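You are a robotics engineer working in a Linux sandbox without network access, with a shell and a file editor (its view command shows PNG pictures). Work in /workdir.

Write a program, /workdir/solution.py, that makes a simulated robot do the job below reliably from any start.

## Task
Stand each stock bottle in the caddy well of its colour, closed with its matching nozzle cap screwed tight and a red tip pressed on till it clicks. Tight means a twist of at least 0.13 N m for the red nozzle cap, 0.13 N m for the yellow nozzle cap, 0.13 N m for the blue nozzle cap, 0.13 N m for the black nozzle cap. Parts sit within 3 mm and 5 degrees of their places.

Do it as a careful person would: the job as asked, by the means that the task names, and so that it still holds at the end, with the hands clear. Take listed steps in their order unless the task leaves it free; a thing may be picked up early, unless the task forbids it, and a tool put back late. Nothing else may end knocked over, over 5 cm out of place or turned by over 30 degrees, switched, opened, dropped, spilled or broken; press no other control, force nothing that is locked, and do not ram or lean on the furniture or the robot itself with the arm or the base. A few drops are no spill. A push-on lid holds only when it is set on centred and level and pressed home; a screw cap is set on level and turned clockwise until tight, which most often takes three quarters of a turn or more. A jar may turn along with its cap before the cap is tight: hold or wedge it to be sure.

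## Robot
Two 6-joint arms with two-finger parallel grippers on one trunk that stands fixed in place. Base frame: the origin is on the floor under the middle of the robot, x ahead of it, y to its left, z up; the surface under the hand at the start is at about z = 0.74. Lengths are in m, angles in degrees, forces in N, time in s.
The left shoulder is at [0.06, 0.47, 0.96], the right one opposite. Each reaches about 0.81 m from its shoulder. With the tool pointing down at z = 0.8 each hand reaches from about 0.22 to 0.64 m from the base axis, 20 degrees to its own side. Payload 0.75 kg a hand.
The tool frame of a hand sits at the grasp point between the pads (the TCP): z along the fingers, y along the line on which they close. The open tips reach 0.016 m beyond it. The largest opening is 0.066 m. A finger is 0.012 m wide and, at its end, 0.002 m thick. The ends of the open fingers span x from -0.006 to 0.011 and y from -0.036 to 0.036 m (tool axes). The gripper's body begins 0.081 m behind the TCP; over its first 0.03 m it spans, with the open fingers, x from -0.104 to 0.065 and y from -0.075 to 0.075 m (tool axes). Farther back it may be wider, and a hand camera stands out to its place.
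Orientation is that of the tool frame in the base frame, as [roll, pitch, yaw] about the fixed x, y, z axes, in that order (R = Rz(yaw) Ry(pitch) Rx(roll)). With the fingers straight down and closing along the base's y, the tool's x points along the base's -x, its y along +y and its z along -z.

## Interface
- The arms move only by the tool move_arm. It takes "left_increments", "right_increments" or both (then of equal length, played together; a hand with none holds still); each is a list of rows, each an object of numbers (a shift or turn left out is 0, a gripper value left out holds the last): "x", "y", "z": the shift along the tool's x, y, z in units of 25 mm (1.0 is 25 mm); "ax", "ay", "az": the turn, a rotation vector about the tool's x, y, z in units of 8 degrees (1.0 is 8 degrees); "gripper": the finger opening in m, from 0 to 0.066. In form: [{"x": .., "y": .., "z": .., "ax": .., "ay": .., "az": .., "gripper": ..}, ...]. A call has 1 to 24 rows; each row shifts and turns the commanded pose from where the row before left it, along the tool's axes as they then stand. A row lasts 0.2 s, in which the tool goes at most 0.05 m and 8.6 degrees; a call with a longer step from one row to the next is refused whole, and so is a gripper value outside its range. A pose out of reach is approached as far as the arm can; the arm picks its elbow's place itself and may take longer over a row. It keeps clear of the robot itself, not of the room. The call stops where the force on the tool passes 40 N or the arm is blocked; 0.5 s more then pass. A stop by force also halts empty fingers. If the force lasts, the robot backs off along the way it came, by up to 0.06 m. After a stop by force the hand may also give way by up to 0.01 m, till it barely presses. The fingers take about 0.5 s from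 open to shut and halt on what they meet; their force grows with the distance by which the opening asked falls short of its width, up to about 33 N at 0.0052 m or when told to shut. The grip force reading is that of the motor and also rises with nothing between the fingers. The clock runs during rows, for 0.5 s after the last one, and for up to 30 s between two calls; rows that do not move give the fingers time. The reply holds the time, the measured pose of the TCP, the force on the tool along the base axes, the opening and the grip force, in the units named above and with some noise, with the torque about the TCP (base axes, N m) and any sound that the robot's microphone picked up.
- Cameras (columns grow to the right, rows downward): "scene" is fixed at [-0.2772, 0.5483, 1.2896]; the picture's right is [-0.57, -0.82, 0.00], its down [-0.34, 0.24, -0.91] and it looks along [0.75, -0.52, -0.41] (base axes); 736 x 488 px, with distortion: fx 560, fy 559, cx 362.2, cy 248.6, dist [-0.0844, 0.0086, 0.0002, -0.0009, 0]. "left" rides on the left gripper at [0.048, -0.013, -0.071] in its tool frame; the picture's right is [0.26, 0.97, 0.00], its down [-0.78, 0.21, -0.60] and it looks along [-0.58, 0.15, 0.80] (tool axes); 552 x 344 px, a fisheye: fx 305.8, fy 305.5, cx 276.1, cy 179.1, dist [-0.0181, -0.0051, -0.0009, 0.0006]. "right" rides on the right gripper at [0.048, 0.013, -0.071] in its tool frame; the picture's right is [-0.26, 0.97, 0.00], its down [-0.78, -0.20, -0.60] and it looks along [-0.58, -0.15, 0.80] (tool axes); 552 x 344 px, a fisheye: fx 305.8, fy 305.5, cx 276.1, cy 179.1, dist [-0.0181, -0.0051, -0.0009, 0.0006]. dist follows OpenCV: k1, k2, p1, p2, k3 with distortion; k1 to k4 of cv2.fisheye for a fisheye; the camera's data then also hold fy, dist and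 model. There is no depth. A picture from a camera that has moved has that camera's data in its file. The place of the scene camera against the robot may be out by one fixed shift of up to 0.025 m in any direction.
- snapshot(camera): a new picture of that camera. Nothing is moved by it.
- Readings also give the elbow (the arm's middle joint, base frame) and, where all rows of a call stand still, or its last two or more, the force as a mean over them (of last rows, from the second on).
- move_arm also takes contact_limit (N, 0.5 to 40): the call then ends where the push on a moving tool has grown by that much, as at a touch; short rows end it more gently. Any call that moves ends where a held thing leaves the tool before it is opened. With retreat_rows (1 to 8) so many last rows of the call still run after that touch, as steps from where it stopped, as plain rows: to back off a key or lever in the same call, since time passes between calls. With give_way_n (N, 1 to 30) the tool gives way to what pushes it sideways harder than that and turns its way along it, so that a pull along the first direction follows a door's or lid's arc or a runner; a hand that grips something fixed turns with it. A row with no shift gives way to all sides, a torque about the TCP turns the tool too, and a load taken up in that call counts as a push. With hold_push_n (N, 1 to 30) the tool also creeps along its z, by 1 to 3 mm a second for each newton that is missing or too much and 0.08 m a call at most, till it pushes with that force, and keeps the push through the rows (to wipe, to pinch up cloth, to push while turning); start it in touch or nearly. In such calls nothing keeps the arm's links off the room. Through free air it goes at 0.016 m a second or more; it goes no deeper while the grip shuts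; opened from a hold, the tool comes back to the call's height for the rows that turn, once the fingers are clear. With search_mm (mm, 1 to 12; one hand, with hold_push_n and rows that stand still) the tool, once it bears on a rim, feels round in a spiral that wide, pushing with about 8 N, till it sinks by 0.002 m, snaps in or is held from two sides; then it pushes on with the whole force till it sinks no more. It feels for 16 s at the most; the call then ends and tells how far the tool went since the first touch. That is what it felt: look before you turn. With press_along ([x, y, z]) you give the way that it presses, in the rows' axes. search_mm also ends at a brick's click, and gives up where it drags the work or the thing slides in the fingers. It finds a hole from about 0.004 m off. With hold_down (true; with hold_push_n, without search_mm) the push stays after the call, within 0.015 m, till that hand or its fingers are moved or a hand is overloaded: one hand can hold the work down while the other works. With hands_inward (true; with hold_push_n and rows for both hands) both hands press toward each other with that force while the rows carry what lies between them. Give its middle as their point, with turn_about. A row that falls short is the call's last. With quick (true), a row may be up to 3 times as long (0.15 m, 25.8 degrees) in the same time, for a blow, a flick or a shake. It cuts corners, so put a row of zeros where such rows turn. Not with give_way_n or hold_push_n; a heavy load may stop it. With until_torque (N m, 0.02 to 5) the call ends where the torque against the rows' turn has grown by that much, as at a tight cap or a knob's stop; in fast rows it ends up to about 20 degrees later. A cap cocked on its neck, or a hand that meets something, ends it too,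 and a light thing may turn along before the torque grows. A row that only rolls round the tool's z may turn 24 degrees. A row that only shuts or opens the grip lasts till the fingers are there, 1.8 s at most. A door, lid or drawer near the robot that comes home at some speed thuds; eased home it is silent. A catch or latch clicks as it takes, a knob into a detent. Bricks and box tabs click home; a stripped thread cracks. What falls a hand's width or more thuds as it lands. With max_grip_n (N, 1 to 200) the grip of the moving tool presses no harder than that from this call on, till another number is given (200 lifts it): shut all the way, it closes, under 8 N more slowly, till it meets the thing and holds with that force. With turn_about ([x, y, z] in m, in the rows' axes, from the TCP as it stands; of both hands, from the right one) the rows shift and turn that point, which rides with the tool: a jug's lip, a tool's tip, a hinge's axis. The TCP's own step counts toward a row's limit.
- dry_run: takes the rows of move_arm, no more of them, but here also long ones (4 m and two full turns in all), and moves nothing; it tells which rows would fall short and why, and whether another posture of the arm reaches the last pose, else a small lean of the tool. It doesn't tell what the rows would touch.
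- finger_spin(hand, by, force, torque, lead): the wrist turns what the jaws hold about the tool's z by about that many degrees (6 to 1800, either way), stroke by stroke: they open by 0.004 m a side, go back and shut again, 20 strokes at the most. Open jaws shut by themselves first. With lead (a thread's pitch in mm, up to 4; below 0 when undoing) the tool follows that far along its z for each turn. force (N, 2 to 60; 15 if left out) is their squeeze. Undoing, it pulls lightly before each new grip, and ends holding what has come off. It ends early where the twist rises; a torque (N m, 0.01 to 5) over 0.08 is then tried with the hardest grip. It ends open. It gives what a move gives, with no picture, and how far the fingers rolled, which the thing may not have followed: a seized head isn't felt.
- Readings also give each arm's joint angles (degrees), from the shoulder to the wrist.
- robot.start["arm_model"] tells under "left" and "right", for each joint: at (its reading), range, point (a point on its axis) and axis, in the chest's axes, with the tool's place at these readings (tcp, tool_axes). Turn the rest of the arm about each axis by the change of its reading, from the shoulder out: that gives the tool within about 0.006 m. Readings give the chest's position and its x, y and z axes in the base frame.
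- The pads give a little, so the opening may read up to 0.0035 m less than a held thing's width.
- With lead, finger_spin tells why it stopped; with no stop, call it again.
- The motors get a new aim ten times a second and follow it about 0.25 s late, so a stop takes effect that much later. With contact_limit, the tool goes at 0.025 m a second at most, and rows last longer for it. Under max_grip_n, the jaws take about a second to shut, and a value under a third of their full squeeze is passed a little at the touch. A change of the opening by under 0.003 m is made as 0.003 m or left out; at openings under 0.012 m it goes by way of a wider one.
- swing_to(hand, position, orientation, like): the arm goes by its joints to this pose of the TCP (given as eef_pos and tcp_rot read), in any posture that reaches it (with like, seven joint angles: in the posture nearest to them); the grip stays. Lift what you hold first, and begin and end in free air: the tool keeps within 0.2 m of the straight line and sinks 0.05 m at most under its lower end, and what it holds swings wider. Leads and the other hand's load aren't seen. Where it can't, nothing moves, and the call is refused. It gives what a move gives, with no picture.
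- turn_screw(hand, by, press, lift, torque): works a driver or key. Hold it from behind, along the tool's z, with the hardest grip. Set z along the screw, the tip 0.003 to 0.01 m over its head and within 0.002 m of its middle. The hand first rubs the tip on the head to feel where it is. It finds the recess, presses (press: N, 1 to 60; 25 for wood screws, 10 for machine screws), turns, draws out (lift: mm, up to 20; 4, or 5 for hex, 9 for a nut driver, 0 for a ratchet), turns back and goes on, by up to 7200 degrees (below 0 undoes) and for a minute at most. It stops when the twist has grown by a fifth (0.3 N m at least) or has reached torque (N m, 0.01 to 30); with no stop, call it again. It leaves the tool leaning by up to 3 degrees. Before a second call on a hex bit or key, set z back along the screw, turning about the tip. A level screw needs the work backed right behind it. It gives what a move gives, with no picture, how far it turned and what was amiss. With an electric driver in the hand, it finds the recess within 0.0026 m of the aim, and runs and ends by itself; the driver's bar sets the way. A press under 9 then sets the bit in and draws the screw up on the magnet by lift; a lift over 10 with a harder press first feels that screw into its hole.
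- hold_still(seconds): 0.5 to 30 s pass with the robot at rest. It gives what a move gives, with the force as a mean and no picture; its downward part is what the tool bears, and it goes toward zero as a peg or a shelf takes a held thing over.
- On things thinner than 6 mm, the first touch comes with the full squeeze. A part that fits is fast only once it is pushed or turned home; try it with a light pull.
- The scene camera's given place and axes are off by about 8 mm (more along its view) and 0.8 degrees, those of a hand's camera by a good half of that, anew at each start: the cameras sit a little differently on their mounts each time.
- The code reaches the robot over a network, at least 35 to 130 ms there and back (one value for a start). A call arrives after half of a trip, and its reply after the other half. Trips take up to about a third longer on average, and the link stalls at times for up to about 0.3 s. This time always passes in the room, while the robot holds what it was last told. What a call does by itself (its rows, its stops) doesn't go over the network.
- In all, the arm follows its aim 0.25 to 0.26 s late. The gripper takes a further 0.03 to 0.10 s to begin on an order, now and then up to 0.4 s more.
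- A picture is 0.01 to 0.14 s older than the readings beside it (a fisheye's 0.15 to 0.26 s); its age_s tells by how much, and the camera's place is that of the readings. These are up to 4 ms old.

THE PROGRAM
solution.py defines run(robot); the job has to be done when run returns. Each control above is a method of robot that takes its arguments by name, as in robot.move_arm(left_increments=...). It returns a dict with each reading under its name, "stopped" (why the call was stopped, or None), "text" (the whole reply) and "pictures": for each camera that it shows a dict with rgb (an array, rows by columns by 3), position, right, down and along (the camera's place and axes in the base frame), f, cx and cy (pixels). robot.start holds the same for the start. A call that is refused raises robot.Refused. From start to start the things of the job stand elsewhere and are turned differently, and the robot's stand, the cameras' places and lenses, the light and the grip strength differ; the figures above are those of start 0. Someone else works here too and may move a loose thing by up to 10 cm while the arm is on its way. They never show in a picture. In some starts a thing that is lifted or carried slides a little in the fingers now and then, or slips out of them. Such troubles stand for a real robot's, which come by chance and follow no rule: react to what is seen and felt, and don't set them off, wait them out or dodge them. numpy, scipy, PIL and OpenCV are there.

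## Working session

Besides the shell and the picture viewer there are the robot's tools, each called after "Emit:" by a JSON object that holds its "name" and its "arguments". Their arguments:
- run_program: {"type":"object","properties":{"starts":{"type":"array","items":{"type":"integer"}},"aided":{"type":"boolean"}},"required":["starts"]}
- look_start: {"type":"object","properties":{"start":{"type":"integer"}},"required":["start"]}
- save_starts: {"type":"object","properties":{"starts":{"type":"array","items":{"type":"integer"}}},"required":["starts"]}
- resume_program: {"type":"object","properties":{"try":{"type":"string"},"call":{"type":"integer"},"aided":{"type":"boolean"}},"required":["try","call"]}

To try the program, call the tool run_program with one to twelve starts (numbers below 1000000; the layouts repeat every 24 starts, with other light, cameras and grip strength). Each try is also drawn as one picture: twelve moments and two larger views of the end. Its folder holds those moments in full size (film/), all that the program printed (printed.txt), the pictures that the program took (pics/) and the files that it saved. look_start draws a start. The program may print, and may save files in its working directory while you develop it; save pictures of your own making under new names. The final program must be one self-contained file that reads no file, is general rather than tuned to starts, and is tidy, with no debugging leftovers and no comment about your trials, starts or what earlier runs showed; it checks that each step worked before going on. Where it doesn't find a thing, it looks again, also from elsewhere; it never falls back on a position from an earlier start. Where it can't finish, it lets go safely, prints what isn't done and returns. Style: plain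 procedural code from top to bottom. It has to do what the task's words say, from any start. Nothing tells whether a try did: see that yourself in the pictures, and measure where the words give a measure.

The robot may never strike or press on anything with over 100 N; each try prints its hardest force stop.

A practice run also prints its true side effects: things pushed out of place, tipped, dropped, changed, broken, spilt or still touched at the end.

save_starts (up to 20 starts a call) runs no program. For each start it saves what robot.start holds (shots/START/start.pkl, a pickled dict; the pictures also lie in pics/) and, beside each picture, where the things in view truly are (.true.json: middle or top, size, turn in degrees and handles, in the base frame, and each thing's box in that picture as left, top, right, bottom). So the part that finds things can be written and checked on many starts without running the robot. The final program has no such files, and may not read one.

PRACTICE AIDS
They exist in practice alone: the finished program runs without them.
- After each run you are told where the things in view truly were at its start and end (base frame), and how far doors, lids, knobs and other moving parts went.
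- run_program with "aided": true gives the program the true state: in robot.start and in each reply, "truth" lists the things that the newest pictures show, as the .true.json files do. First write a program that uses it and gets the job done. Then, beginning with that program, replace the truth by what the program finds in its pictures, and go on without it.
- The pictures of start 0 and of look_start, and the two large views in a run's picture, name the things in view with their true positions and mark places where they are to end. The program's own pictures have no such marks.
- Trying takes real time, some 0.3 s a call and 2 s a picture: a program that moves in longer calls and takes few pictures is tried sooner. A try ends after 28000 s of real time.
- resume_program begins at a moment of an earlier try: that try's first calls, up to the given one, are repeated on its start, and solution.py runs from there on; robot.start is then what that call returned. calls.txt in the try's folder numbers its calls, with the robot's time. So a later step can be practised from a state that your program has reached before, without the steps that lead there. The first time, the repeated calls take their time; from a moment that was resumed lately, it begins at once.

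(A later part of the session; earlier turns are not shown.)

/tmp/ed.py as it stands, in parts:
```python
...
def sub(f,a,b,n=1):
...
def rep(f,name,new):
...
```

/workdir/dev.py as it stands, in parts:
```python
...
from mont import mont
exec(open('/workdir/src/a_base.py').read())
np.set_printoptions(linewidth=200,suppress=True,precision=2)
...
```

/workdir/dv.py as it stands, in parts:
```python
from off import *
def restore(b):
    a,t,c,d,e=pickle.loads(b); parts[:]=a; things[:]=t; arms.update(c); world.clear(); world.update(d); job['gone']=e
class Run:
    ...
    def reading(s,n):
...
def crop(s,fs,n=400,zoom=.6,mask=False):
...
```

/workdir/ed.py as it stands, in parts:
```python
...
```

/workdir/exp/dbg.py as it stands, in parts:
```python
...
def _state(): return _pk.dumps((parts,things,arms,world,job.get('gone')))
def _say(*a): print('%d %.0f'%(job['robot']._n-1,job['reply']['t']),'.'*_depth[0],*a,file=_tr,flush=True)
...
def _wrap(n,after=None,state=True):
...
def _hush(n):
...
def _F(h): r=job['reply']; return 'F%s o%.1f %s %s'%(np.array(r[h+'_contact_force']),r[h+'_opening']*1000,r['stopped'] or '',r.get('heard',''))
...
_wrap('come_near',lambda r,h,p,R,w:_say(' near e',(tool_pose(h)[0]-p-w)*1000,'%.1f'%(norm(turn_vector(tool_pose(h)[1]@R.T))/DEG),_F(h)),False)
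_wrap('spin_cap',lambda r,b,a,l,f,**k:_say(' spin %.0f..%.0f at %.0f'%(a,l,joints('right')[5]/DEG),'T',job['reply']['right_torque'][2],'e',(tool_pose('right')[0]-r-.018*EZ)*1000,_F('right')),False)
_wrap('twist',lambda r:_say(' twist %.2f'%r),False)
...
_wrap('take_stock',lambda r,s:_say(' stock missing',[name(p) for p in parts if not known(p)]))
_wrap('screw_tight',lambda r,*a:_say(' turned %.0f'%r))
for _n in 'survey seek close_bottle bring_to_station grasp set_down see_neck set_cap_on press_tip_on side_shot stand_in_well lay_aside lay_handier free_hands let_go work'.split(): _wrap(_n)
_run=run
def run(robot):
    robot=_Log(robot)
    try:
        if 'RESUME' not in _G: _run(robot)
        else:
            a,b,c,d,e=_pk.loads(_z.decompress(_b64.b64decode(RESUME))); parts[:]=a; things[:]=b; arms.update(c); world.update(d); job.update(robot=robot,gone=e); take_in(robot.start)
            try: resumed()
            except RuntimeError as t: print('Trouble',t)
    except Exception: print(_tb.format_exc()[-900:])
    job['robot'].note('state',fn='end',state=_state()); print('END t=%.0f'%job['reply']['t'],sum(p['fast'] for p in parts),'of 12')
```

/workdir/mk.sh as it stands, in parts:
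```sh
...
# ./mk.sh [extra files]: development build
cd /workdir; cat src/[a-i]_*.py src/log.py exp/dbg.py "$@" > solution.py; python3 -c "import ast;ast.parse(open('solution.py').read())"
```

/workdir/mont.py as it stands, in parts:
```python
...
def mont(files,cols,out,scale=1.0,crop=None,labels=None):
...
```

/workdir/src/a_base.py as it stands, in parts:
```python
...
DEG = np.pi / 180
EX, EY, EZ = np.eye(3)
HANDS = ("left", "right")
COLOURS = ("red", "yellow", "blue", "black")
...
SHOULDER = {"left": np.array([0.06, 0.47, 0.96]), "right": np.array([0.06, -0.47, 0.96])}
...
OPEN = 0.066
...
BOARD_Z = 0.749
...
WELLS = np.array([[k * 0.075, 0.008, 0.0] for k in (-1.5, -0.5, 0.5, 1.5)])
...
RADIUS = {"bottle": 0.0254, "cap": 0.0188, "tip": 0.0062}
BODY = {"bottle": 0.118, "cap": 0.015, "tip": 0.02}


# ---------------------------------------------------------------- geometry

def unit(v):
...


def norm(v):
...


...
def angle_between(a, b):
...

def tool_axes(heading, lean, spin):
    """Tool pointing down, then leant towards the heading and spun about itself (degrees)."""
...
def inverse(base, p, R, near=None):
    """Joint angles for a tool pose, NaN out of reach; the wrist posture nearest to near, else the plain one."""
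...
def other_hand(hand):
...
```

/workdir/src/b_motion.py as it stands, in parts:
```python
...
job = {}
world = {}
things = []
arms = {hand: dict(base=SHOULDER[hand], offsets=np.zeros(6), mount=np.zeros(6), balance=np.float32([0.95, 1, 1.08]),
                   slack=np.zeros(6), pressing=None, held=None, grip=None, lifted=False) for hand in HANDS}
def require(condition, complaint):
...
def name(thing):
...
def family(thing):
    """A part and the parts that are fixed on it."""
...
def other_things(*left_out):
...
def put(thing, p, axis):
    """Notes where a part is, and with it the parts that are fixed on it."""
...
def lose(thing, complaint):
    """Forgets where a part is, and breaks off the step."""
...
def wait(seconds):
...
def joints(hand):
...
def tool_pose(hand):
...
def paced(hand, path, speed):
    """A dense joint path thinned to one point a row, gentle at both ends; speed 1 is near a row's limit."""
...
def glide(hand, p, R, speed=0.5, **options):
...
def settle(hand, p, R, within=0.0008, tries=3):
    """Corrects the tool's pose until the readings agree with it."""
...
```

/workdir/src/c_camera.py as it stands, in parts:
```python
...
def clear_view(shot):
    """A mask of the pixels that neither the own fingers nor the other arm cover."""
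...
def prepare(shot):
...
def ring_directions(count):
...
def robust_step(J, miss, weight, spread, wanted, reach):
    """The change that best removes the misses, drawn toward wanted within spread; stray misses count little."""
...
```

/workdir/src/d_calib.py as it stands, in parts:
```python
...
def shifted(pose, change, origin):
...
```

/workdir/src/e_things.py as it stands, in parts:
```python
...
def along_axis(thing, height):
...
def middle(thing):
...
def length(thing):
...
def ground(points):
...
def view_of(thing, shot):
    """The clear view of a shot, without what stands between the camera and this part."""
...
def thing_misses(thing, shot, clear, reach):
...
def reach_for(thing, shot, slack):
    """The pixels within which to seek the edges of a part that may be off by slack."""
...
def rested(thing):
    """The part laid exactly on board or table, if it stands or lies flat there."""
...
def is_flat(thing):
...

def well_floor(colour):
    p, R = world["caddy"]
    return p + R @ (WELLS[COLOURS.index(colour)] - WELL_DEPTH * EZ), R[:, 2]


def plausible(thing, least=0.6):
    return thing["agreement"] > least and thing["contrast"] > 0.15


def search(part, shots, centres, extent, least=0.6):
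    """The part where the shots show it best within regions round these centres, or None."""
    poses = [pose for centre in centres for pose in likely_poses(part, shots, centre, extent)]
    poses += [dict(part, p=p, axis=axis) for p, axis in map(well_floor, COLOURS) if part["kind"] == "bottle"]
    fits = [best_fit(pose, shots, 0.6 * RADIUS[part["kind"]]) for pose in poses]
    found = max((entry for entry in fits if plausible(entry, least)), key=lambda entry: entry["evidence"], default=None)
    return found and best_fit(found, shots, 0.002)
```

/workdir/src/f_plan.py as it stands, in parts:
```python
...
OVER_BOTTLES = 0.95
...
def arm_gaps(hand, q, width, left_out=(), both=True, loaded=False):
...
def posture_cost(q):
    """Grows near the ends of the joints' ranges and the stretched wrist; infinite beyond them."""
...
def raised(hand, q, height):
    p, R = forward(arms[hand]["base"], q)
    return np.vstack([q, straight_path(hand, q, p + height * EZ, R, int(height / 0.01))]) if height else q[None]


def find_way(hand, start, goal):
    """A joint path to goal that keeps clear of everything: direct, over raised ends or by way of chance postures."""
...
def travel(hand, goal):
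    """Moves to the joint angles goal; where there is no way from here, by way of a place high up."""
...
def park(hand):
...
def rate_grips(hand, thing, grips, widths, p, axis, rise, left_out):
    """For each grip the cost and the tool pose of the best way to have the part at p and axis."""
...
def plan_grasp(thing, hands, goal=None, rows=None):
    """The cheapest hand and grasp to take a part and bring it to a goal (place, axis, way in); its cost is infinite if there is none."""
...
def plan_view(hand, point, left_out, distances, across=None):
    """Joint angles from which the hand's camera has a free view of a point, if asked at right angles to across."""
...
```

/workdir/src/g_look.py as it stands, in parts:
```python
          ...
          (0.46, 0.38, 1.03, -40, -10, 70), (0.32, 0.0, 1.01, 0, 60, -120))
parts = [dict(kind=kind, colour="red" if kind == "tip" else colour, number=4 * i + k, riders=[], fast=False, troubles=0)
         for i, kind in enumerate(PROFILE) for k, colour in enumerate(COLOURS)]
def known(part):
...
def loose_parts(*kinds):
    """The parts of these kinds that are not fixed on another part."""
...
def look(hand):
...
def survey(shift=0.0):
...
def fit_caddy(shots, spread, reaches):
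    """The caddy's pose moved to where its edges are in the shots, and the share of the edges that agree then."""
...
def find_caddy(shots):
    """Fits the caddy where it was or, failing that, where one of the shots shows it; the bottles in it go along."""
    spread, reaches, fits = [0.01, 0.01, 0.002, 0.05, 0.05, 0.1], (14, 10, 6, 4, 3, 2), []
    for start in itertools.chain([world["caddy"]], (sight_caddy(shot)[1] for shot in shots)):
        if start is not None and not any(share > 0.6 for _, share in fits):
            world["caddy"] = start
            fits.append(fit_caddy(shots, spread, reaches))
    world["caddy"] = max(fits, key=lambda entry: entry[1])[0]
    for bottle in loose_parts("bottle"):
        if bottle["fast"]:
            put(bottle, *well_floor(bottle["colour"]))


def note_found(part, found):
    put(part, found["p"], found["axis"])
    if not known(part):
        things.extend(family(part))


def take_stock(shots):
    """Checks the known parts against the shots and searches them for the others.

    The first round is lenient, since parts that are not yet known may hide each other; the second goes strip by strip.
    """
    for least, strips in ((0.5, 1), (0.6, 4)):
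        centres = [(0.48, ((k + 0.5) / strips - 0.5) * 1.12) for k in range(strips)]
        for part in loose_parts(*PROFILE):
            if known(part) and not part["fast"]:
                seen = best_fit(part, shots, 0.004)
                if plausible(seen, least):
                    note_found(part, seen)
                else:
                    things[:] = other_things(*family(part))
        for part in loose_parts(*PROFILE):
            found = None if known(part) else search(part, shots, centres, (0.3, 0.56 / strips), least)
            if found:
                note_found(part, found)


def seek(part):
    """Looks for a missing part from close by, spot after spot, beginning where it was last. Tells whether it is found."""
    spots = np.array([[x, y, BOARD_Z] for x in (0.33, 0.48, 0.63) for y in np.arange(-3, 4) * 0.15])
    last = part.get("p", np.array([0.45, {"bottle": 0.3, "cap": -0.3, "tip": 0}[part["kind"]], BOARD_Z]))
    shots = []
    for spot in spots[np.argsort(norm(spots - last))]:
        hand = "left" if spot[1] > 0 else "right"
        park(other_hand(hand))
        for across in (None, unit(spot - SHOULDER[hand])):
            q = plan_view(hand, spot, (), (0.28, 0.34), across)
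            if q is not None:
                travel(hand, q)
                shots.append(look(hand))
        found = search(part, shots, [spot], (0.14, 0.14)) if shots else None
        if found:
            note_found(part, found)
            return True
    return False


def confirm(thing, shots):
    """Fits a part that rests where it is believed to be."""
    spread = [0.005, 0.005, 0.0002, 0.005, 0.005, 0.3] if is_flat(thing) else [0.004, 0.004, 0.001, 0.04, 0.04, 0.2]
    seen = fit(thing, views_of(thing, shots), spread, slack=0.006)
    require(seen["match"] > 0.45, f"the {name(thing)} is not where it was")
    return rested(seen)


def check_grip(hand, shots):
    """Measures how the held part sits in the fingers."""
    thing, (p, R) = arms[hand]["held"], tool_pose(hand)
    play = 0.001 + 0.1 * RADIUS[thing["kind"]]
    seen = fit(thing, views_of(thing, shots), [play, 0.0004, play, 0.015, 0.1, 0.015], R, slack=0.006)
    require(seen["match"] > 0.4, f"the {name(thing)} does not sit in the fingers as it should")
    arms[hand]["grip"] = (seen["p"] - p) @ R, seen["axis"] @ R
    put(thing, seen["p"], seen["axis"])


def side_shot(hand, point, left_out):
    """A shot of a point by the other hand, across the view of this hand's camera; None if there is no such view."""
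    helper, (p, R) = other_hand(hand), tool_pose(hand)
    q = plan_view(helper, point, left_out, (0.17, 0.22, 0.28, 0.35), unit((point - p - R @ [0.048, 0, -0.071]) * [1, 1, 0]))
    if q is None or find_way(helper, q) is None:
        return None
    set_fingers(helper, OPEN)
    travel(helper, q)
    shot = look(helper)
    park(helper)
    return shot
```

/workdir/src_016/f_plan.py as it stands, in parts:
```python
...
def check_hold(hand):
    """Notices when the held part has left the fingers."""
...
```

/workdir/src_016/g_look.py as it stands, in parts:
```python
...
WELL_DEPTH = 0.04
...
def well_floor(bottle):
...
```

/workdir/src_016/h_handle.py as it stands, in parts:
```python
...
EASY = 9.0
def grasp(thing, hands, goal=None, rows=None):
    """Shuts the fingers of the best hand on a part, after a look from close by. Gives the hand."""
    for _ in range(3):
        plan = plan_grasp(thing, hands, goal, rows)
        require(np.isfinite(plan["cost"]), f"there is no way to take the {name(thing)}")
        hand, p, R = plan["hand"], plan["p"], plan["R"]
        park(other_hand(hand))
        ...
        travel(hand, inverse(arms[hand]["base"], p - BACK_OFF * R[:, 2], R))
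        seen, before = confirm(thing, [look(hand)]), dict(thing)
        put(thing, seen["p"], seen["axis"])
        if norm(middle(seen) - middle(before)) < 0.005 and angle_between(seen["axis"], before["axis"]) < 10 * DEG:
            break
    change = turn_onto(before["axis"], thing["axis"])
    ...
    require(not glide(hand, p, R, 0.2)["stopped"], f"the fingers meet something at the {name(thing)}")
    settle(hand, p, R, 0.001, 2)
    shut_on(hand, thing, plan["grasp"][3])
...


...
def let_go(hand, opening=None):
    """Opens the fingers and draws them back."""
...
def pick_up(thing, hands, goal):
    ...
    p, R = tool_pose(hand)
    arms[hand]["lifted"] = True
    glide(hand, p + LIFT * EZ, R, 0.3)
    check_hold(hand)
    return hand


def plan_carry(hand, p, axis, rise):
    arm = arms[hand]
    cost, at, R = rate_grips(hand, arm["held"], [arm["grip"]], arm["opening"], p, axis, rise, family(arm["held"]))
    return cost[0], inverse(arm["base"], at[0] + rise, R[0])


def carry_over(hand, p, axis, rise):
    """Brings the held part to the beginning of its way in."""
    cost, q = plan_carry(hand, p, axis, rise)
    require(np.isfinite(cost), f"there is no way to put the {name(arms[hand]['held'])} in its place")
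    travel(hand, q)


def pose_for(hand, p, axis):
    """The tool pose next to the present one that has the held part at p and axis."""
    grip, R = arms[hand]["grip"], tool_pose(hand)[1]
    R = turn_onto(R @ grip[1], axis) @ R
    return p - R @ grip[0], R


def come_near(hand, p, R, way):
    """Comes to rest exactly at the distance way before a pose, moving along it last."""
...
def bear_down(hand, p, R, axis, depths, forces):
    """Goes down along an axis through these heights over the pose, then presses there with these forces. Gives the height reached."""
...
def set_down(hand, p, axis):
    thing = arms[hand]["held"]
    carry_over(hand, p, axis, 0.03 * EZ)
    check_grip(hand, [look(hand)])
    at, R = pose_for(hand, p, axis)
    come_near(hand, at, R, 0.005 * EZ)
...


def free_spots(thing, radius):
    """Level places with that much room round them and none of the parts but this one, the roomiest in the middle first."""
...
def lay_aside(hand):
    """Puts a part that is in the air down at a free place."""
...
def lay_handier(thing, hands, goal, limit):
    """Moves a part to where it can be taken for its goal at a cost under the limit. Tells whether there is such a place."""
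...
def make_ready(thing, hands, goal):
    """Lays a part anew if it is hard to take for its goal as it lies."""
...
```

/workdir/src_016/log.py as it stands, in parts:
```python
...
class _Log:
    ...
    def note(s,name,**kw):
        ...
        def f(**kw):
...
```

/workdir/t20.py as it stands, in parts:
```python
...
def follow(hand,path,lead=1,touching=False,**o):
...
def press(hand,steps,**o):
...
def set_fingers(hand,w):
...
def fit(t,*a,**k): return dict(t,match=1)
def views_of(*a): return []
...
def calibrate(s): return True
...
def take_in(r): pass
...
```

```bash
cd /workdir; cat > /tmp/a.py <<'EOF'
from ed import *
sub('g_look.py','''    for bottle in loose_parts("bottle"):
        if bottle["fast"]:
            put(bottle, *well_floor(bottle["colour"]))
''','''    for bottle in loose_parts("bottle"):
        if bottle["done"]:
            put(bottle, *well_floor(bottle["colour"]))
''')
sub('g_look.py','riders=[], fast=False, troubles=0)','riders=[], done=False, turned=0, troubles=0)')
sub('g_look.py','if known(part) and not part["fast"]:','if known(part) and not part["done"]:')
sub('g_look.py','''def note_found(''','''def absent(part, shots):
    """Whether the shots clearly show that a part is not in its place."""
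    seen = fit(part, views_of(part, shots), [0.002] * 3 + [0.01] * 3, slack=0.004)
    return seen["shown"] > 40 and seen["match"] < 0.4


def check_done(shots):
    """Takes back what the shots do not bear out: a bottle in its well, the tip on it."""
    for bottle in loose_parts("bottle"):
        if bottle["done"] and absent(bottle, shots):
            bottle["done"] = False
        elif bottle["done"] and absent(family(bottle)[2], shots):
            things[:] = other_things(family(bottle)[2])
            bottle["done"], family(bottle)[1]["riders"] = False, []


def note_found(''')
rep('g_look.py','seek','''
def seek(part):
    """Looks for a missing part from close by, spot after spot, beginning where it was last. Tells whether it is found."""
    spots = np.array([[x, y, BOARD_Z] for x in (0.33, 0.48, 0.63) for y in np.arange(-3, 4) * 0.15])
    last = part.get("p", np.array([0.45, {"bottle": 0.3, "cap": -0.3, "tip": 0}[part["kind"]], BOARD_Z]))
    shots = []
    for spot in spots[np.argsort(norm(spots - last))]:
        hand = min(HANDS, key=lambda side: norm(spot - SHOULDER[side]) + bool(arms[side]["held"]))
        park(other_hand(hand))
        set_fingers(hand, OPEN)
        for across in (None, unit(spot - SHOULDER[hand])):
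            q = plan_view(hand, spot, (), (0.28, 0.34), across)
            if q is not None and find_way(hand, joints(hand), q) is not None:
                travel(hand, q)
                shots.append(look(hand))
        found = search(part, shots, [spot], (0.14, 0.14)) if len(shots) > 1 else None
        if found:
            note_found(part, found)
            return True
    return False
''')
rep('g_look.py','confirm','''
def confirm(thing, shots):
    """Fits a part that rests where it is believed to be; one that is hidden is left as it is."""
    spread = [0.005, 0.005, 0.0002, 0.005, 0.005, 0.3] if is_flat(thing) else [0.004, 0.004, 0.001, 0.04, 0.04, 0.2]
    seen = fit(thing, views_of(thing, shots), spread, slack=0.006)
    if seen["shown"] > 15 and seen["match"] < 0.45:
        lose(thing, "is not where it was")
    if seen["shown"] > 15:
        seen = rested(seen)
        put(thing, seen["p"], seen["axis"])


def grip_spread(thing):
    """How far a part may shift and turn in the fingers, along the tool's axes."""
    play = 0.001 + 0.1 * RADIUS[thing["kind"]]
    return [play, 0.0004, play, 0.015, 0.1, 0.015]


def note_grip(hand, seen):
    p, R = tool_pose(hand)
    arms[hand]["grip"] = (seen["p"] - p) @ R, seen["axis"] @ R
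    put(arms[hand]["held"], seen["p"], seen["axis"])
''')
rep('g_look.py','check_grip','''
def check_grip(hand, shots):
    """Measures how the held part sits in the fingers, trying also how it may have slid or swung in them."""
    thing, (p, R) = arms[hand]["held"], tool_pose(hand)
    step, pivot = 0.5 * RADIUS[thing["kind"]], p + R @ [0.0034, 0, 0.01]
    best = fit(thing, views_of(thing, shots), grip_spread(thing), R, slack=0.006)
    if best["shown"] > 15 and best["match"] < 0.7:
        lead = best["evidence"] + 6
        for angle, along, across in itertools.product(range(-60, 61, 15), range(-2, 3), range(-1, 2)):
            at, axis = shifted((thing["p"], thing["axis"]), np.r_[0, 0, 0, angle * DEG * R[:, 1]], pivot)
            guess = dict(thing, p=at + step * (along * axis + 0.8 * across * np.cross(axis, R[:, 1])), axis=axis)
            seen = fit(guess, views_of(guess, shots), grip_spread(thing), R, slack=0.6 * step)
            merit = seen["evidence"] - abs(angle) / 10 - abs(along) - abs(across)
            if merit > lead and seen["match"] > 0.55:
                best, lead = seen, merit
    if best["shown"] > 15 and best["match"] > 0.4:
        note_grip(hand, best)


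def line_up(hand, base, shots):
    """Fits the held part and the part that it goes on at once; a shot by the other hand may be shifted as a whole."""
    pair, R = (arms[hand]["held"], base), tool_pose(hand)[1]
    spread = np.r_[grip_spread(pair[0]), 0.005, 0.005, 0.001, [0.004] * 3, [0.003] * 3]
    axes, total = np.eye(15), np.zeros(15)
    axes[:6, :6] = np.kron(np.eye(2), R)
    for slack in (0.007, 0.005, 0.004, 0.003, 0.002, 0.001, 0, 0):
        blocks = []
        for shot, (k, part) in itertools.product(shots, enumerate(pair)):
            shot["clear"], reach = clear_view(shot), reach_for(part, shot, slack)
            own, miss, weight = thing_misses(part, shot, view_of(part, shot), reach)[:3]
            J = np.zeros((len(own), 15))
            J[:, 6 * k:6 * k + 6], J[:, 12:] = own, -own[:, :3] * (shot["hand"] != hand)
            blocks.append((J @ axes, miss, weight))
        change = robust_step(*map(np.concatenate, zip(*blocks)), spread, -total, reach)
        total += change
        for part, move in zip(pair, (axes @ change)[:12].reshape(2, 6)):
            put(part, *shifted((part["p"], part["axis"]), move, middle(part)))
        for shot in shots:
            shot["at"] = shot["at"] + change[12:] * (shot["hand"] != hand)
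    note_grip(hand, pair[0])
    return fit(base, views_of(base, shots), [1e-5] * 6, slack=0)["match"] > 0.45


def line_up_with_well(hand, shots):
    """Fits the caddy and then the held bottle; a shot by the other hand is shifted to agree on the caddy."""
    pose, share = fit_caddy(shots, [0.004, 0.004, 0.001, 0.005, 0.005, 0.02], (10, 7, 5, 3, 2))
    require(share > 0.4, "the caddy is not where it was")
    world["caddy"] = pose
    for shot in shots[1:]:
        shot["at"] = shot["at"] + pose[0] - fit_caddy([shot], [0.001] * 3 + [1e-5] * 3, (4, 3, 2))[0][0]
    check_grip(hand, shots)
''')
rep('g_look.py','side_shot','''
def side_shots(hand, point, left_out):
    """A shot of a point by the other hand, across the view of this hand's camera, if there is such a view."""
    helper, (p, R) = other_hand(hand), tool_pose(hand)
    q = plan_view(helper, point, left_out, (0.17, 0.22, 0.28, 0.35), unit((point - p - R @ [0.048, 0, -0.071]) * [1, 1, 0]))
    if q is None or find_way(helper, joints(helper), q) is None:
        return []
    set_fingers(helper, OPEN)
    travel(helper, q)
    shot = look(helper)
    park(helper)
    return [shot]
''')
s=open('src/h_handle.py').read().replace('    check_hold(hand)\n',''); open('src/h_handle.py','w').write(s)
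sub('h_handle.py','''        seen, before = confirm(thing, [look(hand)]), dict(thing)
        put(thing, seen["p"], seen["axis"])
        if norm(middle(seen) - middle(before)) < 0.005 and angle_between(seen["axis"], before["axis"]) < 10 * DEG:
''','''        before = dict(thing)
        confirm(thing, [look(hand)])
        if norm(middle(thing) - middle(before)) < 0.005 and angle_between(thing["axis"], before["axis"]) < 10 * DEG:
''')
sub('h_handle.py','''    for _ in range(3):
        plan = plan_grasp''','''    job["handled"] = thing
    for _ in range(3):
        plan = plan_grasp''')
sub('h_handle.py','settle(hand, p, R, 0.001, 2)','settle(hand, p, R, 0.001, 3)')
sub('h_handle.py','''    cost, at, R = rate_grips(hand, arm["held"], [arm["grip"]], arm["opening"], p, axis, rise, family(arm["held"]))
    return cost[0], inverse(arm["base"], at[0] + rise, R[0])
''','''    for spare in (0.0, 0.1, 0.25):
        cost, at, R = rate_grips(hand, arm["held"], [arm["grip"]], arm["opening"], p + spare * rise, axis, (1 - spare) * rise, family(arm["held"]))
        if np.isfinite(cost[0]):
            break
    return cost[0] + 30 * spare, inverse(arm["base"], at[0] + (1 - spare) * rise, R[0])
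''')
sub('h_handle.py','''def plan_carry(hand, p, axis, rise):
''','''def plan_carry(hand, p, axis, rise):
    """The cost of bringing the held part to a place, if need be a little short of it, and the joint angles at the way in."""
''')
rep('h_handle.py','carry_over','''
def carry_over(hand, p, axis, rise):
    """Brings the held part to the beginning of its way in and measures its seat in the fingers there. Gives the shot."""
    thing = arms[hand]["held"]
    for _ in range(3):
        cost, q = plan_carry(hand, p, axis, rise)
        require(np.isfinite(cost), f"there is no way to put the {name(thing)} in its place")
        travel(hand, q)
        shot = look(hand)
        check_grip(hand, [shot])
        if norm(thing["p"] - p - rise) < 0.012 and angle_between(thing["axis"], axis) < 10 * DEG:
            break
    return shot
''')
sub('h_handle.py','''    carry_over(hand, p, axis, 0.03 * EZ)
    check_grip(hand, [look(hand)])
''','''    carry_over(hand, p, axis, 0.03 * EZ)
''')
EOF
./py /tmp/a.py
cat > src/i_job.py <<'EOF'


# ---------------------------------------------------------------- the job

# Heights on a bottle: of its cap when set on and when tight, and of the tip over the cap's lower edge.
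CAP_SET, CAP_TIGHT, TIP_HOME = 0.1565, 0.152, 0.02
PITCH = 0.0037
# How high over its seat a part meets the rim, and how high it is held to be lined up.
MOUTH = {"bottle": WELL_DEPTH, "cap": 0.0055, "tip": 0.0135}
HOVER = {"bottle": WELL_DEPTH + 0.02, "cap": 0.025, "tip": 0.024}
# The twist as read, which holds the wrist's friction besides the 0.13 N m that are asked for.
TIGHT = 0.24
FIRST_SPIN, LAST_SPIN = -160, 155
HOLDS = np.array([(height, angle, 0.004, 0.065, 0) for height, angle in ((0.07, -80), (0.08, -80), (0.075, -70), (0.09, -85), (0.07, 80), (0.08, 80))])


def seat(kind, bottle):
    """Place, axis and way in of a cap or tip on a bottle, or of the bottle in its well."""
    p, axis = well_floor(bottle["colour"]) if kind == "bottle" else (along_axis(bottle, CAP_SET if kind == "cap" else CAP_TIGHT + TIP_HOME), EZ)
    return p, axis, HOVER[kind] * axis


def aim(hand, bottle):
    """Carries the held part over its seat and lines it up by both cameras. Gives the tool's pose at the seat."""
    part = arms[hand]["held"]
    p, axis, rise = seat(part["kind"], bottle)
    shots = [carry_over(hand, p, axis, rise)]
    shots += side_shots(hand, p + rise, family(bottle) + [part])
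    if part is bottle:
        line_up_with_well(hand, shots)
    else:
        base, height = family(bottle)[-1], CAP_TIGHT * len(bottle["riders"])
        if not line_up(hand, base, shots):
            lose(bottle, "is not where it was")
        put(bottle, along_axis(base, -height), base["axis"])
    return pose_for(hand, *seat(part["kind"], bottle)[:2])


def enter(hand, bottle):
    """Lowers the held part past the rim of its seat, feeling round for the way in. Gives the tool's pose at the seat."""
    part = arms[hand]["held"]
    mouth, (_, axis, rise) = MOUTH[part["kind"]], seat(part["kind"], bottle)
    depths = np.linspace(mouth + 0.002, max(mouth - 0.009, 0), 6)
    for radius in (0.0015, 0.003):
        p, R = aim(hand, bottle)
        for shift in np.vstack([np.zeros(3), radius * ring_directions(6)]):
            come_near(hand, p + shift, R, (mouth + 0.004) * axis)
            if bear_down(hand, p + shift, R, axis, [*depths, depths[-1]], (2, 4, 4) if part["kind"] == "cap" else ()) < mouth - 0.003:
                return p + shift, R
        glide(hand, p + rise, R, 0.3)
    raise RuntimeError(f"the {name(part)} does not go into its place")


def screwing_pose(cap_base, spin):
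    """The right hand's pose on a cap, with its last joint at spin degrees."""
    heading = np.arctan2(*(cap_base - arms["right"]["base"])[1::-1]) / DEG
    return cap_base + 0.018 * EZ, tool_axes(heading, 0, spin)


def stands(bottle):
    return bottle["axis"][2] > 0.999 and abs(bottle["p"][2] - ground(bottle["p"])) < 0.004


def working_cost(bottle):
    """How hard it is to hold a bottle with the left hand where it stands while the right one turns its cap."""
    q = inverse(arms["right"]["base"], *screwing_pose(along_axis(bottle, CAP_SET + 0.04), 0))
    cost = 2 * posture_cost(q) if stands(bottle) and np.isfinite(q).all() else np.inf
    return cost + plan_grasp(bottle, ["left"], rows=HOLDS)["cost"] if np.isfinite(cost) else np.inf


def plan_station(bottle):
    """The cost and the place of the best spot to bring a bottle to for its cap."""
    spots = free_spots(bottle, RADIUS["bottle"])[:120]
    costs = np.array([working_cost(dict(bottle, p=spot, axis=EZ)) for spot in spots]) + 0.01 * np.arange(len(spots))
    best = np.inf, None
    for _ in range(4):
        if np.isfinite(costs).any() and best[0] > 2 * EASY:
            spot = spots[costs.argmin()]
            best = min(best, (costs.min() + plan_grasp(bottle, HANDS, (spot, EZ, 0.03 * EZ))["cost"], spot), key=lambda entry: entry[0])
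            costs[norm(spots - spot) < 0.05] = np.inf
    return best


def bring_to_station(bottle):
    spot = plan_station(bottle)[1]
    require(spot is not None, f"there is no way to bring the {name(bottle)} between the hands")
    set_down(pick_up(bottle, HANDS, (spot, EZ, 0.03 * EZ)), spot, EZ)


def set_cap_on(bottle, cap):
    make_ready(cap, HANDS, seat("cap", bottle))
    hand = pick_up(cap, HANDS, seat("cap", bottle))
    p, R = enter(hand, bottle)
    bear_down(hand, p, R, EZ, (), (2, 0))
    let_go(hand)
    put(cap, along_axis(bottle, CAP_SET), EZ)
    cap["turned"] = 0


def spin_read():
    return joints("right")[5] / DEG


def twist():
    return np.mean([wait(0.5)["right_torque"][2] for _ in range(3)])


def take_cap(cap):
    """Winds the open right hand back and shuts it on the cap, pressing down."""
    p, R = screwing_pose(cap["p"], FIRST_SPIN)
    follow("right", paced("right", np.linspace(joints("right"), inverse(arms["right"]["base"], p + 0.008 * EZ, R), 30), 1))
    glide("right", p, R, 0.2)
    settle("right", p, R)
    set_fingers("right", 0)
    require(abs(arms["right"]["width"] - 2 * RADIUS["cap"]) < 0.004, f"the fingers have missed the {name(cap)}")
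    bear_down("right", p, R, EZ, (), (2.5, 5))


def spin_cap(cap, by, force, **options):
    """Turns the right hand on the cap by so many degrees, following the thread."""
    first = spin_read()
    turns = np.linspace(0, by, int(abs(by) / 8) + 2)[1:]
    press("right", [(*screwing_pose(cap["p"] - EZ * PITCH * angle / 360, first + angle), -force * EZ) for angle in turns], **options)
    cap["p"] = cap["p"] - EZ * PITCH * (spin_read() - first) / 360
    cap["turned"] += spin_read() - first


def stroke(cap):
    """Turns the cap as far as the wrist goes, or until the twist stays high. Tells whether it is tight."""
    for _ in range(8):
        if spin_read() < LAST_SPIN - 10:
            spin_cap(cap, min(110, LAST_SPIN - spin_read()), 5, until_torque=0.2)
            if job["reply"]["stopped"] or job["reply"]["right_torque"][2] > 0.17:
                for _ in range(3):
                    spin_cap(cap, min(6, LAST_SPIN + 10 - spin_read()), 2)
                    if twist() > TIGHT:
                        return True
    return False


def screw_tight(cap):
    p, R = screwing_pose(cap["p"], FIRST_SPIN)
    set_fingers("right", 0.054)
    travel("right", inverse(arms["right"]["base"], p + 0.04 * EZ, R))
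    seen = fit(cap, views_of(cap, [look("right")]), [0.003, 0.003, 0.0005, 0.01, 0.01, 0.01], slack=0.006)
    if seen["match"] < 0.4:
        lose(cap, "does not sit on the neck")
    cap["p"] = np.r_[seen["p"][:2], cap["p"][2]]
    for _ in range(4):
        take_cap(cap)
        tight = stroke(cap)
        cocked = tight and cap["turned"] < 200 and cap["troubles"] < 2
        if cocked:
            spin_cap(cap, max(FIRST_SPIN - 8 - spin_read(), -cap["turned"] - 8), 0)
        bear_down("right", *tool_pose("right"), EZ, (), (0, 0))
        if tight:
            let_go("right", 0.054)
            require(not cocked, f"the {name(cap)} has jammed on the neck")
            return
        set_fingers("right", 0.054)
    raise RuntimeError(f"the {name(cap)} turns without getting tight")


def sits_on(cap, bottle):
    offset = cap["p"] - bottle["p"]
    return norm(offset[:2]) < 0.005 and 0.148 < offset[2] < 0.16 and angle_between(cap["axis"], bottle["axis"]) < 7 * DEG


def close_bottle(bottle):
    """Sets the cap on, and screws it tight while the left hand holds the bottle."""
    cap = parts[bottle["number"] + len(COLOURS)]
    require(known(cap) or seek(cap), f"the {name(cap)} is nowhere to be seen")
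    if not sits_on(cap, bottle):
        if working_cost(bottle) > EASY:
            bring_to_station(bottle)
        set_cap_on(bottle, cap)
    grasp(bottle, ["left"], rows=HOLDS)
    job["handled"] = cap
    screw_tight(cap)
    bottle["riders"] = [(cap, CAP_TIGHT)]
    let_go("left")
    put(bottle, np.r_[bottle["p"][:2], ground(bottle["p"])], EZ)


def distance_to_wells(part):
    return min(norm((well_floor(colour)[0] - middle(part))[:2]) for colour in COLOURS)


def choose_tip(goal):
    """Of the tips that are easy to take, the one that the filled wells would hem in most; else the least hard one."""
    tips = loose_parts("tip")
    require(any(map(known, tips)) or seek(tips[0]), "no tip is to be seen")
    tips = [tip for tip in tips if known(tip)]
    costs = [min(plan_grasp(tip, HANDS, goal)["cost"], 2 * EASY + plan_grasp(tip, HANDS)["cost"]) for tip in tips]
    return tips[np.argmin([max(cost, EASY) + 40 * min(distance_to_wells(tip), 0.15) + 5 * tip["troubles"] for tip, cost in zip(tips, costs)])]


def clicked():
    return "snap" in job["heard"] or "click" in job["heard"]


def press_tip_on(bottle):
    if working_cost(bottle) == np.inf:
        bring_to_station(bottle)
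    tip = choose_tip(seat("tip", bottle))
    make_ready(tip, HANDS, seat("tip", bottle))
    hand = pick_up(tip, HANDS, seat("tip", bottle))
    job["heard"] = ""
    p, R = enter(hand, bottle)
    for force in (6, 11, 16, 22, 28):
        if not clicked():
            bear_down(hand, p, R, EZ, (), (force - 3, force, force))
    bear_down(hand, p, R, EZ, (), (4, 0, 0))
    if not clicked():
        glide(hand, p + HOVER["tip"] * EZ, R, 0.3)
        raise RuntimeError("the tip has not clicked")
    family(bottle)[1]["riders"] = [(tip, TIP_HOME)]
    let_go(hand)
    put(bottle, bottle["p"], bottle["axis"])


def clear_round_well(bottle):
    """Moves away the small parts that could not be taken any more once the bottle stands in its well."""
    place, floor = (bottle["p"], bottle["axis"]), well_floor(bottle["colour"])
    for part in loose_parts("cap", "tip"):
        if known(part) and norm((middle(part) - floor[0])[:2]) < 0.15:
            put(bottle, *floor)
            cost = plan_grasp(part, HANDS)["cost"]
            put(bottle, *place)
            if cost > EASY:
                lay_handier(part, HANDS, None, cost - 2)


def in_well(bottle):
    floor, axis = well_floor(bottle["colour"])
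    return norm(bottle["p"] - floor) < 0.004 and angle_between(bottle["axis"], axis) < 5 * DEG


def stand_in_well(bottle):
    clear_round_well(bottle)
    make_ready(bottle, HANDS, seat("bottle", bottle))
    hand = pick_up(bottle, HANDS, seat("bottle", bottle))
    p, R = enter(hand, bottle)
    floor, axis = well_floor(bottle["colour"])
    arms[hand]["lifted"] = False
    bear_down(hand, p, R, axis, np.linspace(WELL_DEPTH - 0.013, 0, 7), (2, 4, 4))
    bear_down(hand, p, R, axis, (), (0, 0))
    let_go(hand)
    put(bottle, floor, axis)
    seen = fit(bottle, views_of(bottle, [look(hand)]), [0.001, 0.001, 0.004, 0.02, 0.02, 0.02])
    put(bottle, seen["p"], seen["axis"])
    require(seen["match"] > 0.4 and in_well(bottle), f"the {name(bottle)} does not stand on the floor of its well")


def next_bottle(bottles):
    """A bottle that is begun, else the one that is the easiest to fetch; those that gave trouble come later."""
    costs = [0 if bottle["riders"] or working_cost(bottle) < EASY else min(plan_station(bottle)[0], 500) for bottle in bottles]
    return bottles[np.argmin([cost + 400 * (bottle["troubles"] // 4) for bottle, cost in zip(bottles, costs)])]


def finish(bottle):
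    if not bottle["riders"]:
        close_bottle(bottle)
    if len(family(bottle)) < 3:
        press_tip_on(bottle)
    if not in_well(bottle):
        stand_in_well(bottle)
    bottle["done"] = True


def find_bottles():
    for bottle in loose_parts("bottle"):
        if not known(bottle) and bottle["number"] not in job["gone"] and not seek(bottle):
            job["gone"].append(bottle["number"])


def rise(hand):
    """Lifts an empty hand straight up over the bottles, as far as that is free."""
    path = raised(hand, joints(hand), max(OVER_BOTTLES + 0.06 - tool_pose(hand)[0][2], 0.02))
    room = arm_gaps(hand, np.nan_to_num(path), arms[hand]["width"])
    free = np.cumprod(np.isfinite(path).all(1) & (room > np.minimum(room[0], 0.008) - 0.001).all(1)).sum()
    if free > 2:
        follow(hand, paced(hand, path[:free], 0.6))


def free_hands():
    """Lets go of what stands by itself, puts down what is in the air, and withdraws both hands."""
    for hand in HANDS[::-1]:
        arm = arms[hand]
        if not arm["lifted"]:
            if arm["held"] or job["reply"][hand + "_gripper_force"] > 5:
                let_go(hand, min(arm["width"] + 0.012, OPEN))
            rise(hand)
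            park(hand)
    for hand in HANDS:
        if arms[hand]["lifted"]:
            arms[hand]["tries"] += 1
            if arms[hand]["tries"] > 3:
                let_go(hand)
            else:
                find_bottles()
                park(other_hand(hand))
                lay_aside(hand)
            park(hand)


def get_bearings():
    """Surveys the table, from other places too if need be, until the arms agree on where caddy and board are."""
    shots = []
    for shift in (0.0, 0.03, -0.02):
        world.clear()
        shots += survey(shift)
        if calibrate(shots):
            return shots
    raise RuntimeError("caddy and board are not found")


def work(shots):
    """Finishes bottle after bottle, and looks over the whole table after each one and after any trouble."""
    for _ in range(40):
        bottle = job["handled"] = None
        try:
            if shots is None:
                free_hands()
                shots = [prepare(shot) for shot in survey()]
                find_caddy(shots)
                check_done(shots)
            take_stock(shots)
            find_bottles()
            left = [part for part in loose_parts("bottle") if known(part) and not part["done"] and part["troubles"] < 10]
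            if not left:
                return
            bottle = next_bottle(left)
            finish(bottle)
        except (RuntimeError, job["robot"].Refused) as trouble:
            print(f"Trouble: {trouble}.")
            for part in parts:
                part["troubles"] += part is bottle or part is job["handled"]
        shots = None


def run(robot):
    job.update(robot=robot, gone=[])
    take_in(robot.start)
    try:
        work(get_bearings())
        free_hands()
    except (RuntimeError, robot.Refused) as trouble:
        print(f"Given up: {trouble}.")
    for bottle in loose_parts("bottle"):
        if not bottle["done"]:
            print(f"Not done: the {name(bottle)}.")
EOF
cat > /tmp/a.py <<'EOF'
from ed import *
sub('h_handle.py','arms[hand]["lifted"] = True','arms[hand].update(lifted=True, tries=0)')
EOF
./py /tmp/a.py; cat t20.py
```

```text
# planning dry run with a perfect robot
exec(open('off.py').read())
import traceback
G=globals(); clock=[0.0]; VERB='-v' in sys.argv; stat={}
def setq(hand,q):
    arms[hand]['read']=q-arms[hand]['offsets']
    a=arms[hand]
    if a['held']:
        p,R=tool_pose(hand); put(a['held'],p+R@a['grip'][0],R@a['grip'][1])
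def follow(hand,path,lead=1,touching=False,**o):
    require(np.isfinite(path).all(),'reach'); require(((path>JOINT_LOW-.01)&(path<JOINT_HIGH+.01)).all(),'joint limit %s'%(np.array(path)[-1]/DEG))
    clock[0]+=len(path)*.2+.7
    if 'until_torque' in o or (touching and stat.get('spun',0)>0 and hand=='right'): stat['spun']=stat.get('spun',0)+(path[-1][5]-joints(hand)[5])/DEG
    if not touching: setq(hand,path[-1])
    job['reply']=dict(stopped=None,right_torque=[0,0,.3*(stat.get('spun',0)>440)]); job['heard']='snap'; return job['reply']
def press(hand,steps,**o):
    q=joints(hand); P=[]
    for p,R,f in steps: q=inverse(arms[hand]['base'],p,R,q); P.append(q)
    r=follow(hand,np.array(P),touching=True,**o); setq(hand,q); return r
def twist(): return job['reply']['right_torque'][2]
def set_fingers(hand,w):
    clock[0]+=1; p,R=tool_pose(hand)
    if w==0:
        t=min(things,key=lambda t:part_gap(p+R[:,2]*.01,t['kind'],t['p'],t['axis'])+(.01 if t['kind']=='bottle' else 0)); w=2*RADIUS[t['kind']]-.001
        if t['kind']!='cap': stat['spun']=0
    arms[hand]['width']=w
def look(hand): clock[0]+=1.2; stat['looks']=stat.get('looks',0)+1; return dict(at=np.zeros(3))
def fit(t,*a,**k): return dict(t,match=1)
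def views_of(*a): return []
def fit_caddy(*a): return world['caddy'],1
def survey(): return []
def calibrate(s): return True
def take_stock(s): pass
def find_caddy(s): pass
def take_in(r): pass
def wrapf(n,fmt):
    f=G[n]
    def g(*a,**k):
        t0=time.process_time(); r=f(*a,**k); stat[n]=stat.get(n,0)+time.process_time()-t0; s=fmt(r,*a,**k)
        if s: out.append(s)
        return r
    G[n]=g
last={}
wrapf('plan_grasp',lambda r,*a,**k:last.update(r))
wrapf('shut_on',lambda r,h,t,o:'%s%s:%s%d/%d=%.0f'%(t['colour'][:3] if t['kind']=='bottle' else '',t['kind'][0],h[0].upper(),last['grasp'][0]*1000,last['grasp'][1],last['cost']))
wrapf('set_down',lambda r,h,p,a:'@%d,%d'%(p[0]*1000,p[1]*1000))
wrapf('side_shot',lambda r,*a:'' if r else 'NOSIDE')
wrapf('lay_handier',lambda r,*a:'RELAY' if r else 'norelay')
wrapf('find_way',lambda r,*a:'' if r is not None else 'NOWAY')
wrapf('stand_in_well',lambda r,*a:'\n   ')
wrapf('plan_station',lambda *a:''); wrapf('plan_view',lambda *a:'')
class Rb: start=None; Refused=KeyError
for st in [int(a) for a in sys.argv[1:] if a!='-v']:
    reset(); w,a,_=pickle.load(open(f'/tmp/c{st}.pkl','rb')); world.update(w); out=[]; clock[0]=0; stat.clear()
    for p in parts: p.update(riders=[],fast=False,troubles=0); p.pop('p',None)
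    for t in pickle.load(open(f'/tmp/th{st}.pkl','rb')): note_found(parts[t['number']],rested(t))
    for h in HANDS: arms[h].update(read=inverse(SHOULDER[h],np.array(PARKING[h]),tool_axes(0,0,0)),width=OPEN,lifted=False)
    t0=time.process_time()
    try: run(Rb)
    except Exception: traceback.print_exc()
    print(st,'L%d'%(st%24),'done %d'%sum(p['fast'] for p in parts),'sim %.0f cpu %.0f'%(clock[0],time.process_time()-t0),{k:round(v) for k,v in stat.items() if k in('looks','plan_grasp','find_way','plan_station','plan_view')},'\n   ',' '.join(out).rstrip(),flush=True)
```

```bash
cd /workdir; cat > /tmp/a.py <<'EOF'
from ed import *
sub('i_job.py','''# How high over its seat a part meets the rim, and how high it is held to be lined up.
MOUTH = {"bottle": WELL_DEPTH, "cap": 0.0055, "tip": 0.0135}
HOVER = {"bottle": WELL_DEPTH + 0.02, "cap": 0.025, "tip": 0.024}
''','''# Heights of a part over its seat: where it is lined up, where it meets the rim, and down to where it feels for the way in.
HOVER = {"bottle": WELL_DEPTH + 0.02, "cap": 0.025, "tip": 0.024}
RIM = {"bottle": WELL_DEPTH, "cap": 0.0055, "tip": 0.0135}
PROBE = {"bottle": WELL_DEPTH - 0.012, "cap": 0.0, "tip": 0.004}
''')
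rep('i_job.py','enter','''
def enter(hand, bottle):
    """Lowers the held part past the rim of its seat, feeling round for the way in. Gives the tool's pose at the seat."""
    kind = arms[hand]["held"]["kind"]
    axis, rim, probe = seat(kind, bottle)[1], RIM[kind], PROBE[kind]
    depths, forces = [*np.linspace(rim + 0.002, probe, 6), probe], (2, 5, 5) if kind == "cap" else ()
    for radius in (0.0015, 0.003):
        p, R = aim(hand, bottle)
        for shift in np.vstack([np.zeros(3), radius * ring_directions(6)]):
            come_near(hand, p + shift, R, (rim + 0.004) * axis)
            if bear_down(hand, p + shift, R, axis, depths, forces) < 0.58 * rim + 0.42 * probe:
                return p + shift, R
        glide(hand, p + HOVER[kind] * axis, R, 0.3)
    raise RuntimeError(f"the {name(arms[hand]['held'])} does not go into its place")
''')
rep('i_job.py','rise','''
def withdraw(hand):
    """Lifts an empty hand straight up over the bottles, as far as that is free, and parks it."""
    path = raised(hand, joints(hand), max(OVER_BOTTLES + 0.06 - tool_pose(hand)[0][2], 0))
    room = arm_gaps(hand, np.nan_to_num(path), arms[hand]["width"])
    free = np.cumprod(np.isfinite(path).all(1) & (room > np.minimum(room[0], 0.008) - 0.001).all(1)).sum()
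    if free > 2:
        follow(hand, paced(hand, path[:free], 0.6))
    park(hand)
''')
sub('i_job.py','''            rise(hand)
            park(hand)
''','''            withdraw(hand)
''')
sub('i_job.py','''                lay_aside(hand)
            park(hand)
''','''                lay_aside(hand)
            withdraw(hand)
''')
sub('f_plan.py','int(height / 0.01))]) if height else q[None]','int(height / 0.01))]) if height > 0.01 else q[None]')
sub('e_things.py','''def well_floor(colour):
    p, R = world["caddy"]
    return p + R @ (WELLS[COLOURS.index(colour)] - WELL_DEPTH * EZ), R[:, 2]
''','''def well_floor(colour):
    p, R = world["caddy"]
    return p + R @ (WELLS[COLOURS.index(colour)] - WELL_DEPTH * EZ), R[:, 2]


def perches(part):
    """The places and axes off the ground that a part may have: in a well, on a neck or on a nozzle."""
    if part["kind"] == "bottle":
        return [well_floor(colour) for colour in COLOURS]
    below, height = ("bottle", CAP_SET) if part["kind"] == "cap" else ("cap", TIP_HOME + 0.003)
    return [(along_axis(thing, height), thing["axis"]) for thing in things if thing["kind"] == below and thing["axis"][2] > 0.9 and not thing["riders"]]
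''')
sub('e_things.py','''for p, axis in map(well_floor, COLOURS) if part["kind"] == "bottle"]''','''for p, axis in perches(part)]''')
sub('i_job.py','''# Heights on a bottle: of its cap when set on and when tight, and of the tip over the cap's lower edge.
CAP_SET, CAP_TIGHT, TIP_HOME = 0.1565, 0.152, 0.02
PITCH = 0.0037
''','')
sub('a_base.py','''BODY = {"bottle": 0.118, "cap": 0.015, "tip": 0.02}
''','''BODY = {"bottle": 0.118, "cap": 0.015, "tip": 0.02}
# Heights on a bottle: of its cap when set on and when tight, and of the tip over the cap's lower edge.
CAP_SET, CAP_TIGHT, TIP_HOME = 0.1565, 0.152, 0.02
PITCH = 0.0037
''')
s=open('exp/dbg.py').read()
s=s.replace("""lambda r,b,a,l,f,**k:_say(' spin %.0f..%.0f at %.0f'%(a,l,joints('right')[5]/DEG),'T',job['reply']['right_torque'][2],'e',(tool_pose('right')[0]-r-.018*EZ)*1000,_F('right'))""",
"""lambda r,c,by,f,**k:_say(' spin %.0f turned %.0f'%(by,c['turned']),'T',job['reply']['right_torque'][2],'e',(tool_pose('right')[0]-c['p']-.018*EZ)*1000,_F('right')[:50])""")
s=s.replace("_wrap('screw_tight',lambda r,*a:_say(' turned %.0f'%r))\n","""_hush('check_grip'); _g={}
def _cg(h,shots,f=check_grip):
    g=arms[h]['grip']; f(h,shots); n=arms[h]['grip']; t=arms[h]['held']; c=BODY[t['kind']]/2
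    _say(' grip',name(t),[s.get('n') for s in shots],'unchanged' if n is g else ((n[0]+c*n[1]-g[0]-c*g[1])*1000,round(angle_between(n[1],g[1])/DEG,1)))
check_grip=_cg
def _lu(h,base,shots,f=line_up):
    job['robot'].note('state',fn='line_up',state=_state(),shots=[s.get('n') for s in shots]); t=arms[h]['held']; a=(t['p'],base['p'],shots[-1]['at']); r=f(h,base,shots)
    _say(' line_up held',(t['p']-a[0])*1000,'base',(base['p']-a[1])*1000,'side',(shots[-1]['at']-a[2])*1000,r); return r
line_up=_lu
_wrap('settle',lambda r,h,p,R,*a:norm(tool_pose(h)[0]-p)>.002 and _say(' UNSETTLED',(tool_pose(h)[0]-p)*1000,_F(h)),False)
""")
s=s.replace("see_neck set_cap_on press_tip_on side_shot","set_cap_on screw_tight press_tip_on aim side_shots").replace("sum(p['fast'] for p in parts),'of 12'","sum(p['done'] for p in parts),'of 4'")
open('exp/dbg.py','w').write(s)
s=open('t20.py').read()
s=s.replace("def fit(t,*a,**k): return dict(t,match=1)","def fit(t,*a,**k): return dict(t,match=1,shown=99)\ndef line_up(*a): return True\ndef wait(*a): return job['reply']\ndef check_done(s): pass")
s=s.replace("'side_shot'","'side_shots'").replace("fast=False","done=False,turned=0").replace("p['fast']","p['done']").replace("job['reply']=dict(stopped=None,","job['reply']=dict(stopped=None,left_gripper_force=0,right_gripper_force=0,")
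s=s.replace("def survey(): return []","def survey(*a): return []").replace("def take_in(r): pass","def take_in(r): job['reply']=dict(left_gripper_force=0,right_gripper_force=0)\ndef get_bearings(): return []")
open('t20.py','w').write(s)
EOF
./py /tmp/a.py; sed -i "s/^def restore(b):/def restore(b):\n    import pickle/" dv.py; cat > t23.py <<'EOF'
from dv import *
def truthpose(s,kind,near):
    T=[t for t in s['truth'] if t['name'].endswith(kind)]; return min((np.array(t['centre']) for t in T),key=lambda c:norm(c-near))
ims=[]
for st in (96,98,111):
    r=Run(16,st)
    for e in r.fits:
        if e[2]['before']['kind']=='cap' and len(e[2]['shots'])==2:
            restore(e[2]['state']); S=[r.shot(n) for n in e[2]['shots']]; S.sort(key=lambda s:s['n']); h=S[0]['hand']; take_in(r.reading(e[0]))
            for p in parts: p.update(done=False,turned=0)
            cap=parts[e[2]['before']['number']]; tip=arms[h]['held']; t0=time.time()
            g=arms[h]['grip']; check_grip(h,S[:1]); t1=time.time()-t0
            at=S[1]['at']; ok=line_up(h,cap,S)
            a,b=along_axis(tip,.01),along_axis(cap,length(cap)/2)
            tru=truthpose(S[1],'tip',a)-truthpose(S[1],'cap',b)
            print(st,e[0],h,ok,'err',(a-b-tru)*1000,'side',(S[1]['at']-at)*1000,'grip',(arms[h]['grip'][0]-g[0])*1000,'%.1f %.1f'%(t1,time.time()-t0), '%.2f'%fit(cap,views_of(cap,S),[1e-5]*6,slack=0)['match'])
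            ims+=[crop(s,[cap,tip],300,.65) for s in S]
mont(ims[:24],6,'v/a.png',1)
EOF
./py t23.py
```

```text
96 183 right True err [0.54 0.84 2.22] side [ 0.46 -1.22  0.59] grip [-1.76 -0.18 -0.08] 0.0 0.3 0.89
96 413 left True err [-0.23  0.46  1.38] side [ 0.1   0.01 -0.96] grip [0.83 0.01 0.88] 0.0 0.3 0.73
96 578 left True err [ 0.46 -0.24  1.25] side [-1.44  1.77 -0.95] grip [-1.28 -0.07 -1.85] 0.0 0.3 0.84
96 805 left True err [ 1.09 -1.02  1.65] side [-0.11  0.22 -1.56] grip [-1.92  0.   -0.53] 0.0 0.3 0.84
98 179 left True err [ 2.09 -2.4   1.77] side [1.88 1.6  2.56] grip [-2.92  0.12 -0.54] 0.0 0.3 0.82
98 340 left True err [ 2.03 -0.64  0.25] side [2.9  0.09 0.85] grip [ 1.11  0.06 -3.56] 2.0 2.3 0.94
98 512 right True err [-0.42  0.07  0.51] side [-1.96  0.15 -2.21] grip [-1.88 -0.09 -0.22] 2.0 2.2 0.87
98 688 left True err [ 2.41 -5.08  2.93] side [2.3  2.14 0.67] grip [-0.87 -0.26  1.21] 0.0 0.3 0.80
111 186 right True err [-0.5   0.14  0.92] side [1.11 0.79 0.49] grip [-1.09  0.69  5.22] 2.1 2.3 0.82
111 353 right True err [-0.04 -0.53  1.21] side [ 1.   -0.57  0.43] grip [-3.32  0.1  -2.2 ] 0.0 0.3 0.90
111 533 right True err [-0.98  1.08  0.85] side [-0.65 -3.07  0.94] grip [ 0.03  0.27 -1.36] 0.0 0.3 0.90
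111 631 right True err [-0.67  0.72  0.75] side [-0.62 -2.64  1.38] grip [ 1.71  0.32 -0.14] 0.0 0.3 0.89
111 795 right True err [-0.4  -0.34  0.67] side [ 1.46 -0.41  0.45] grip [-1.25 -0.21 -2.93] 0.0 0.3 0.81
```

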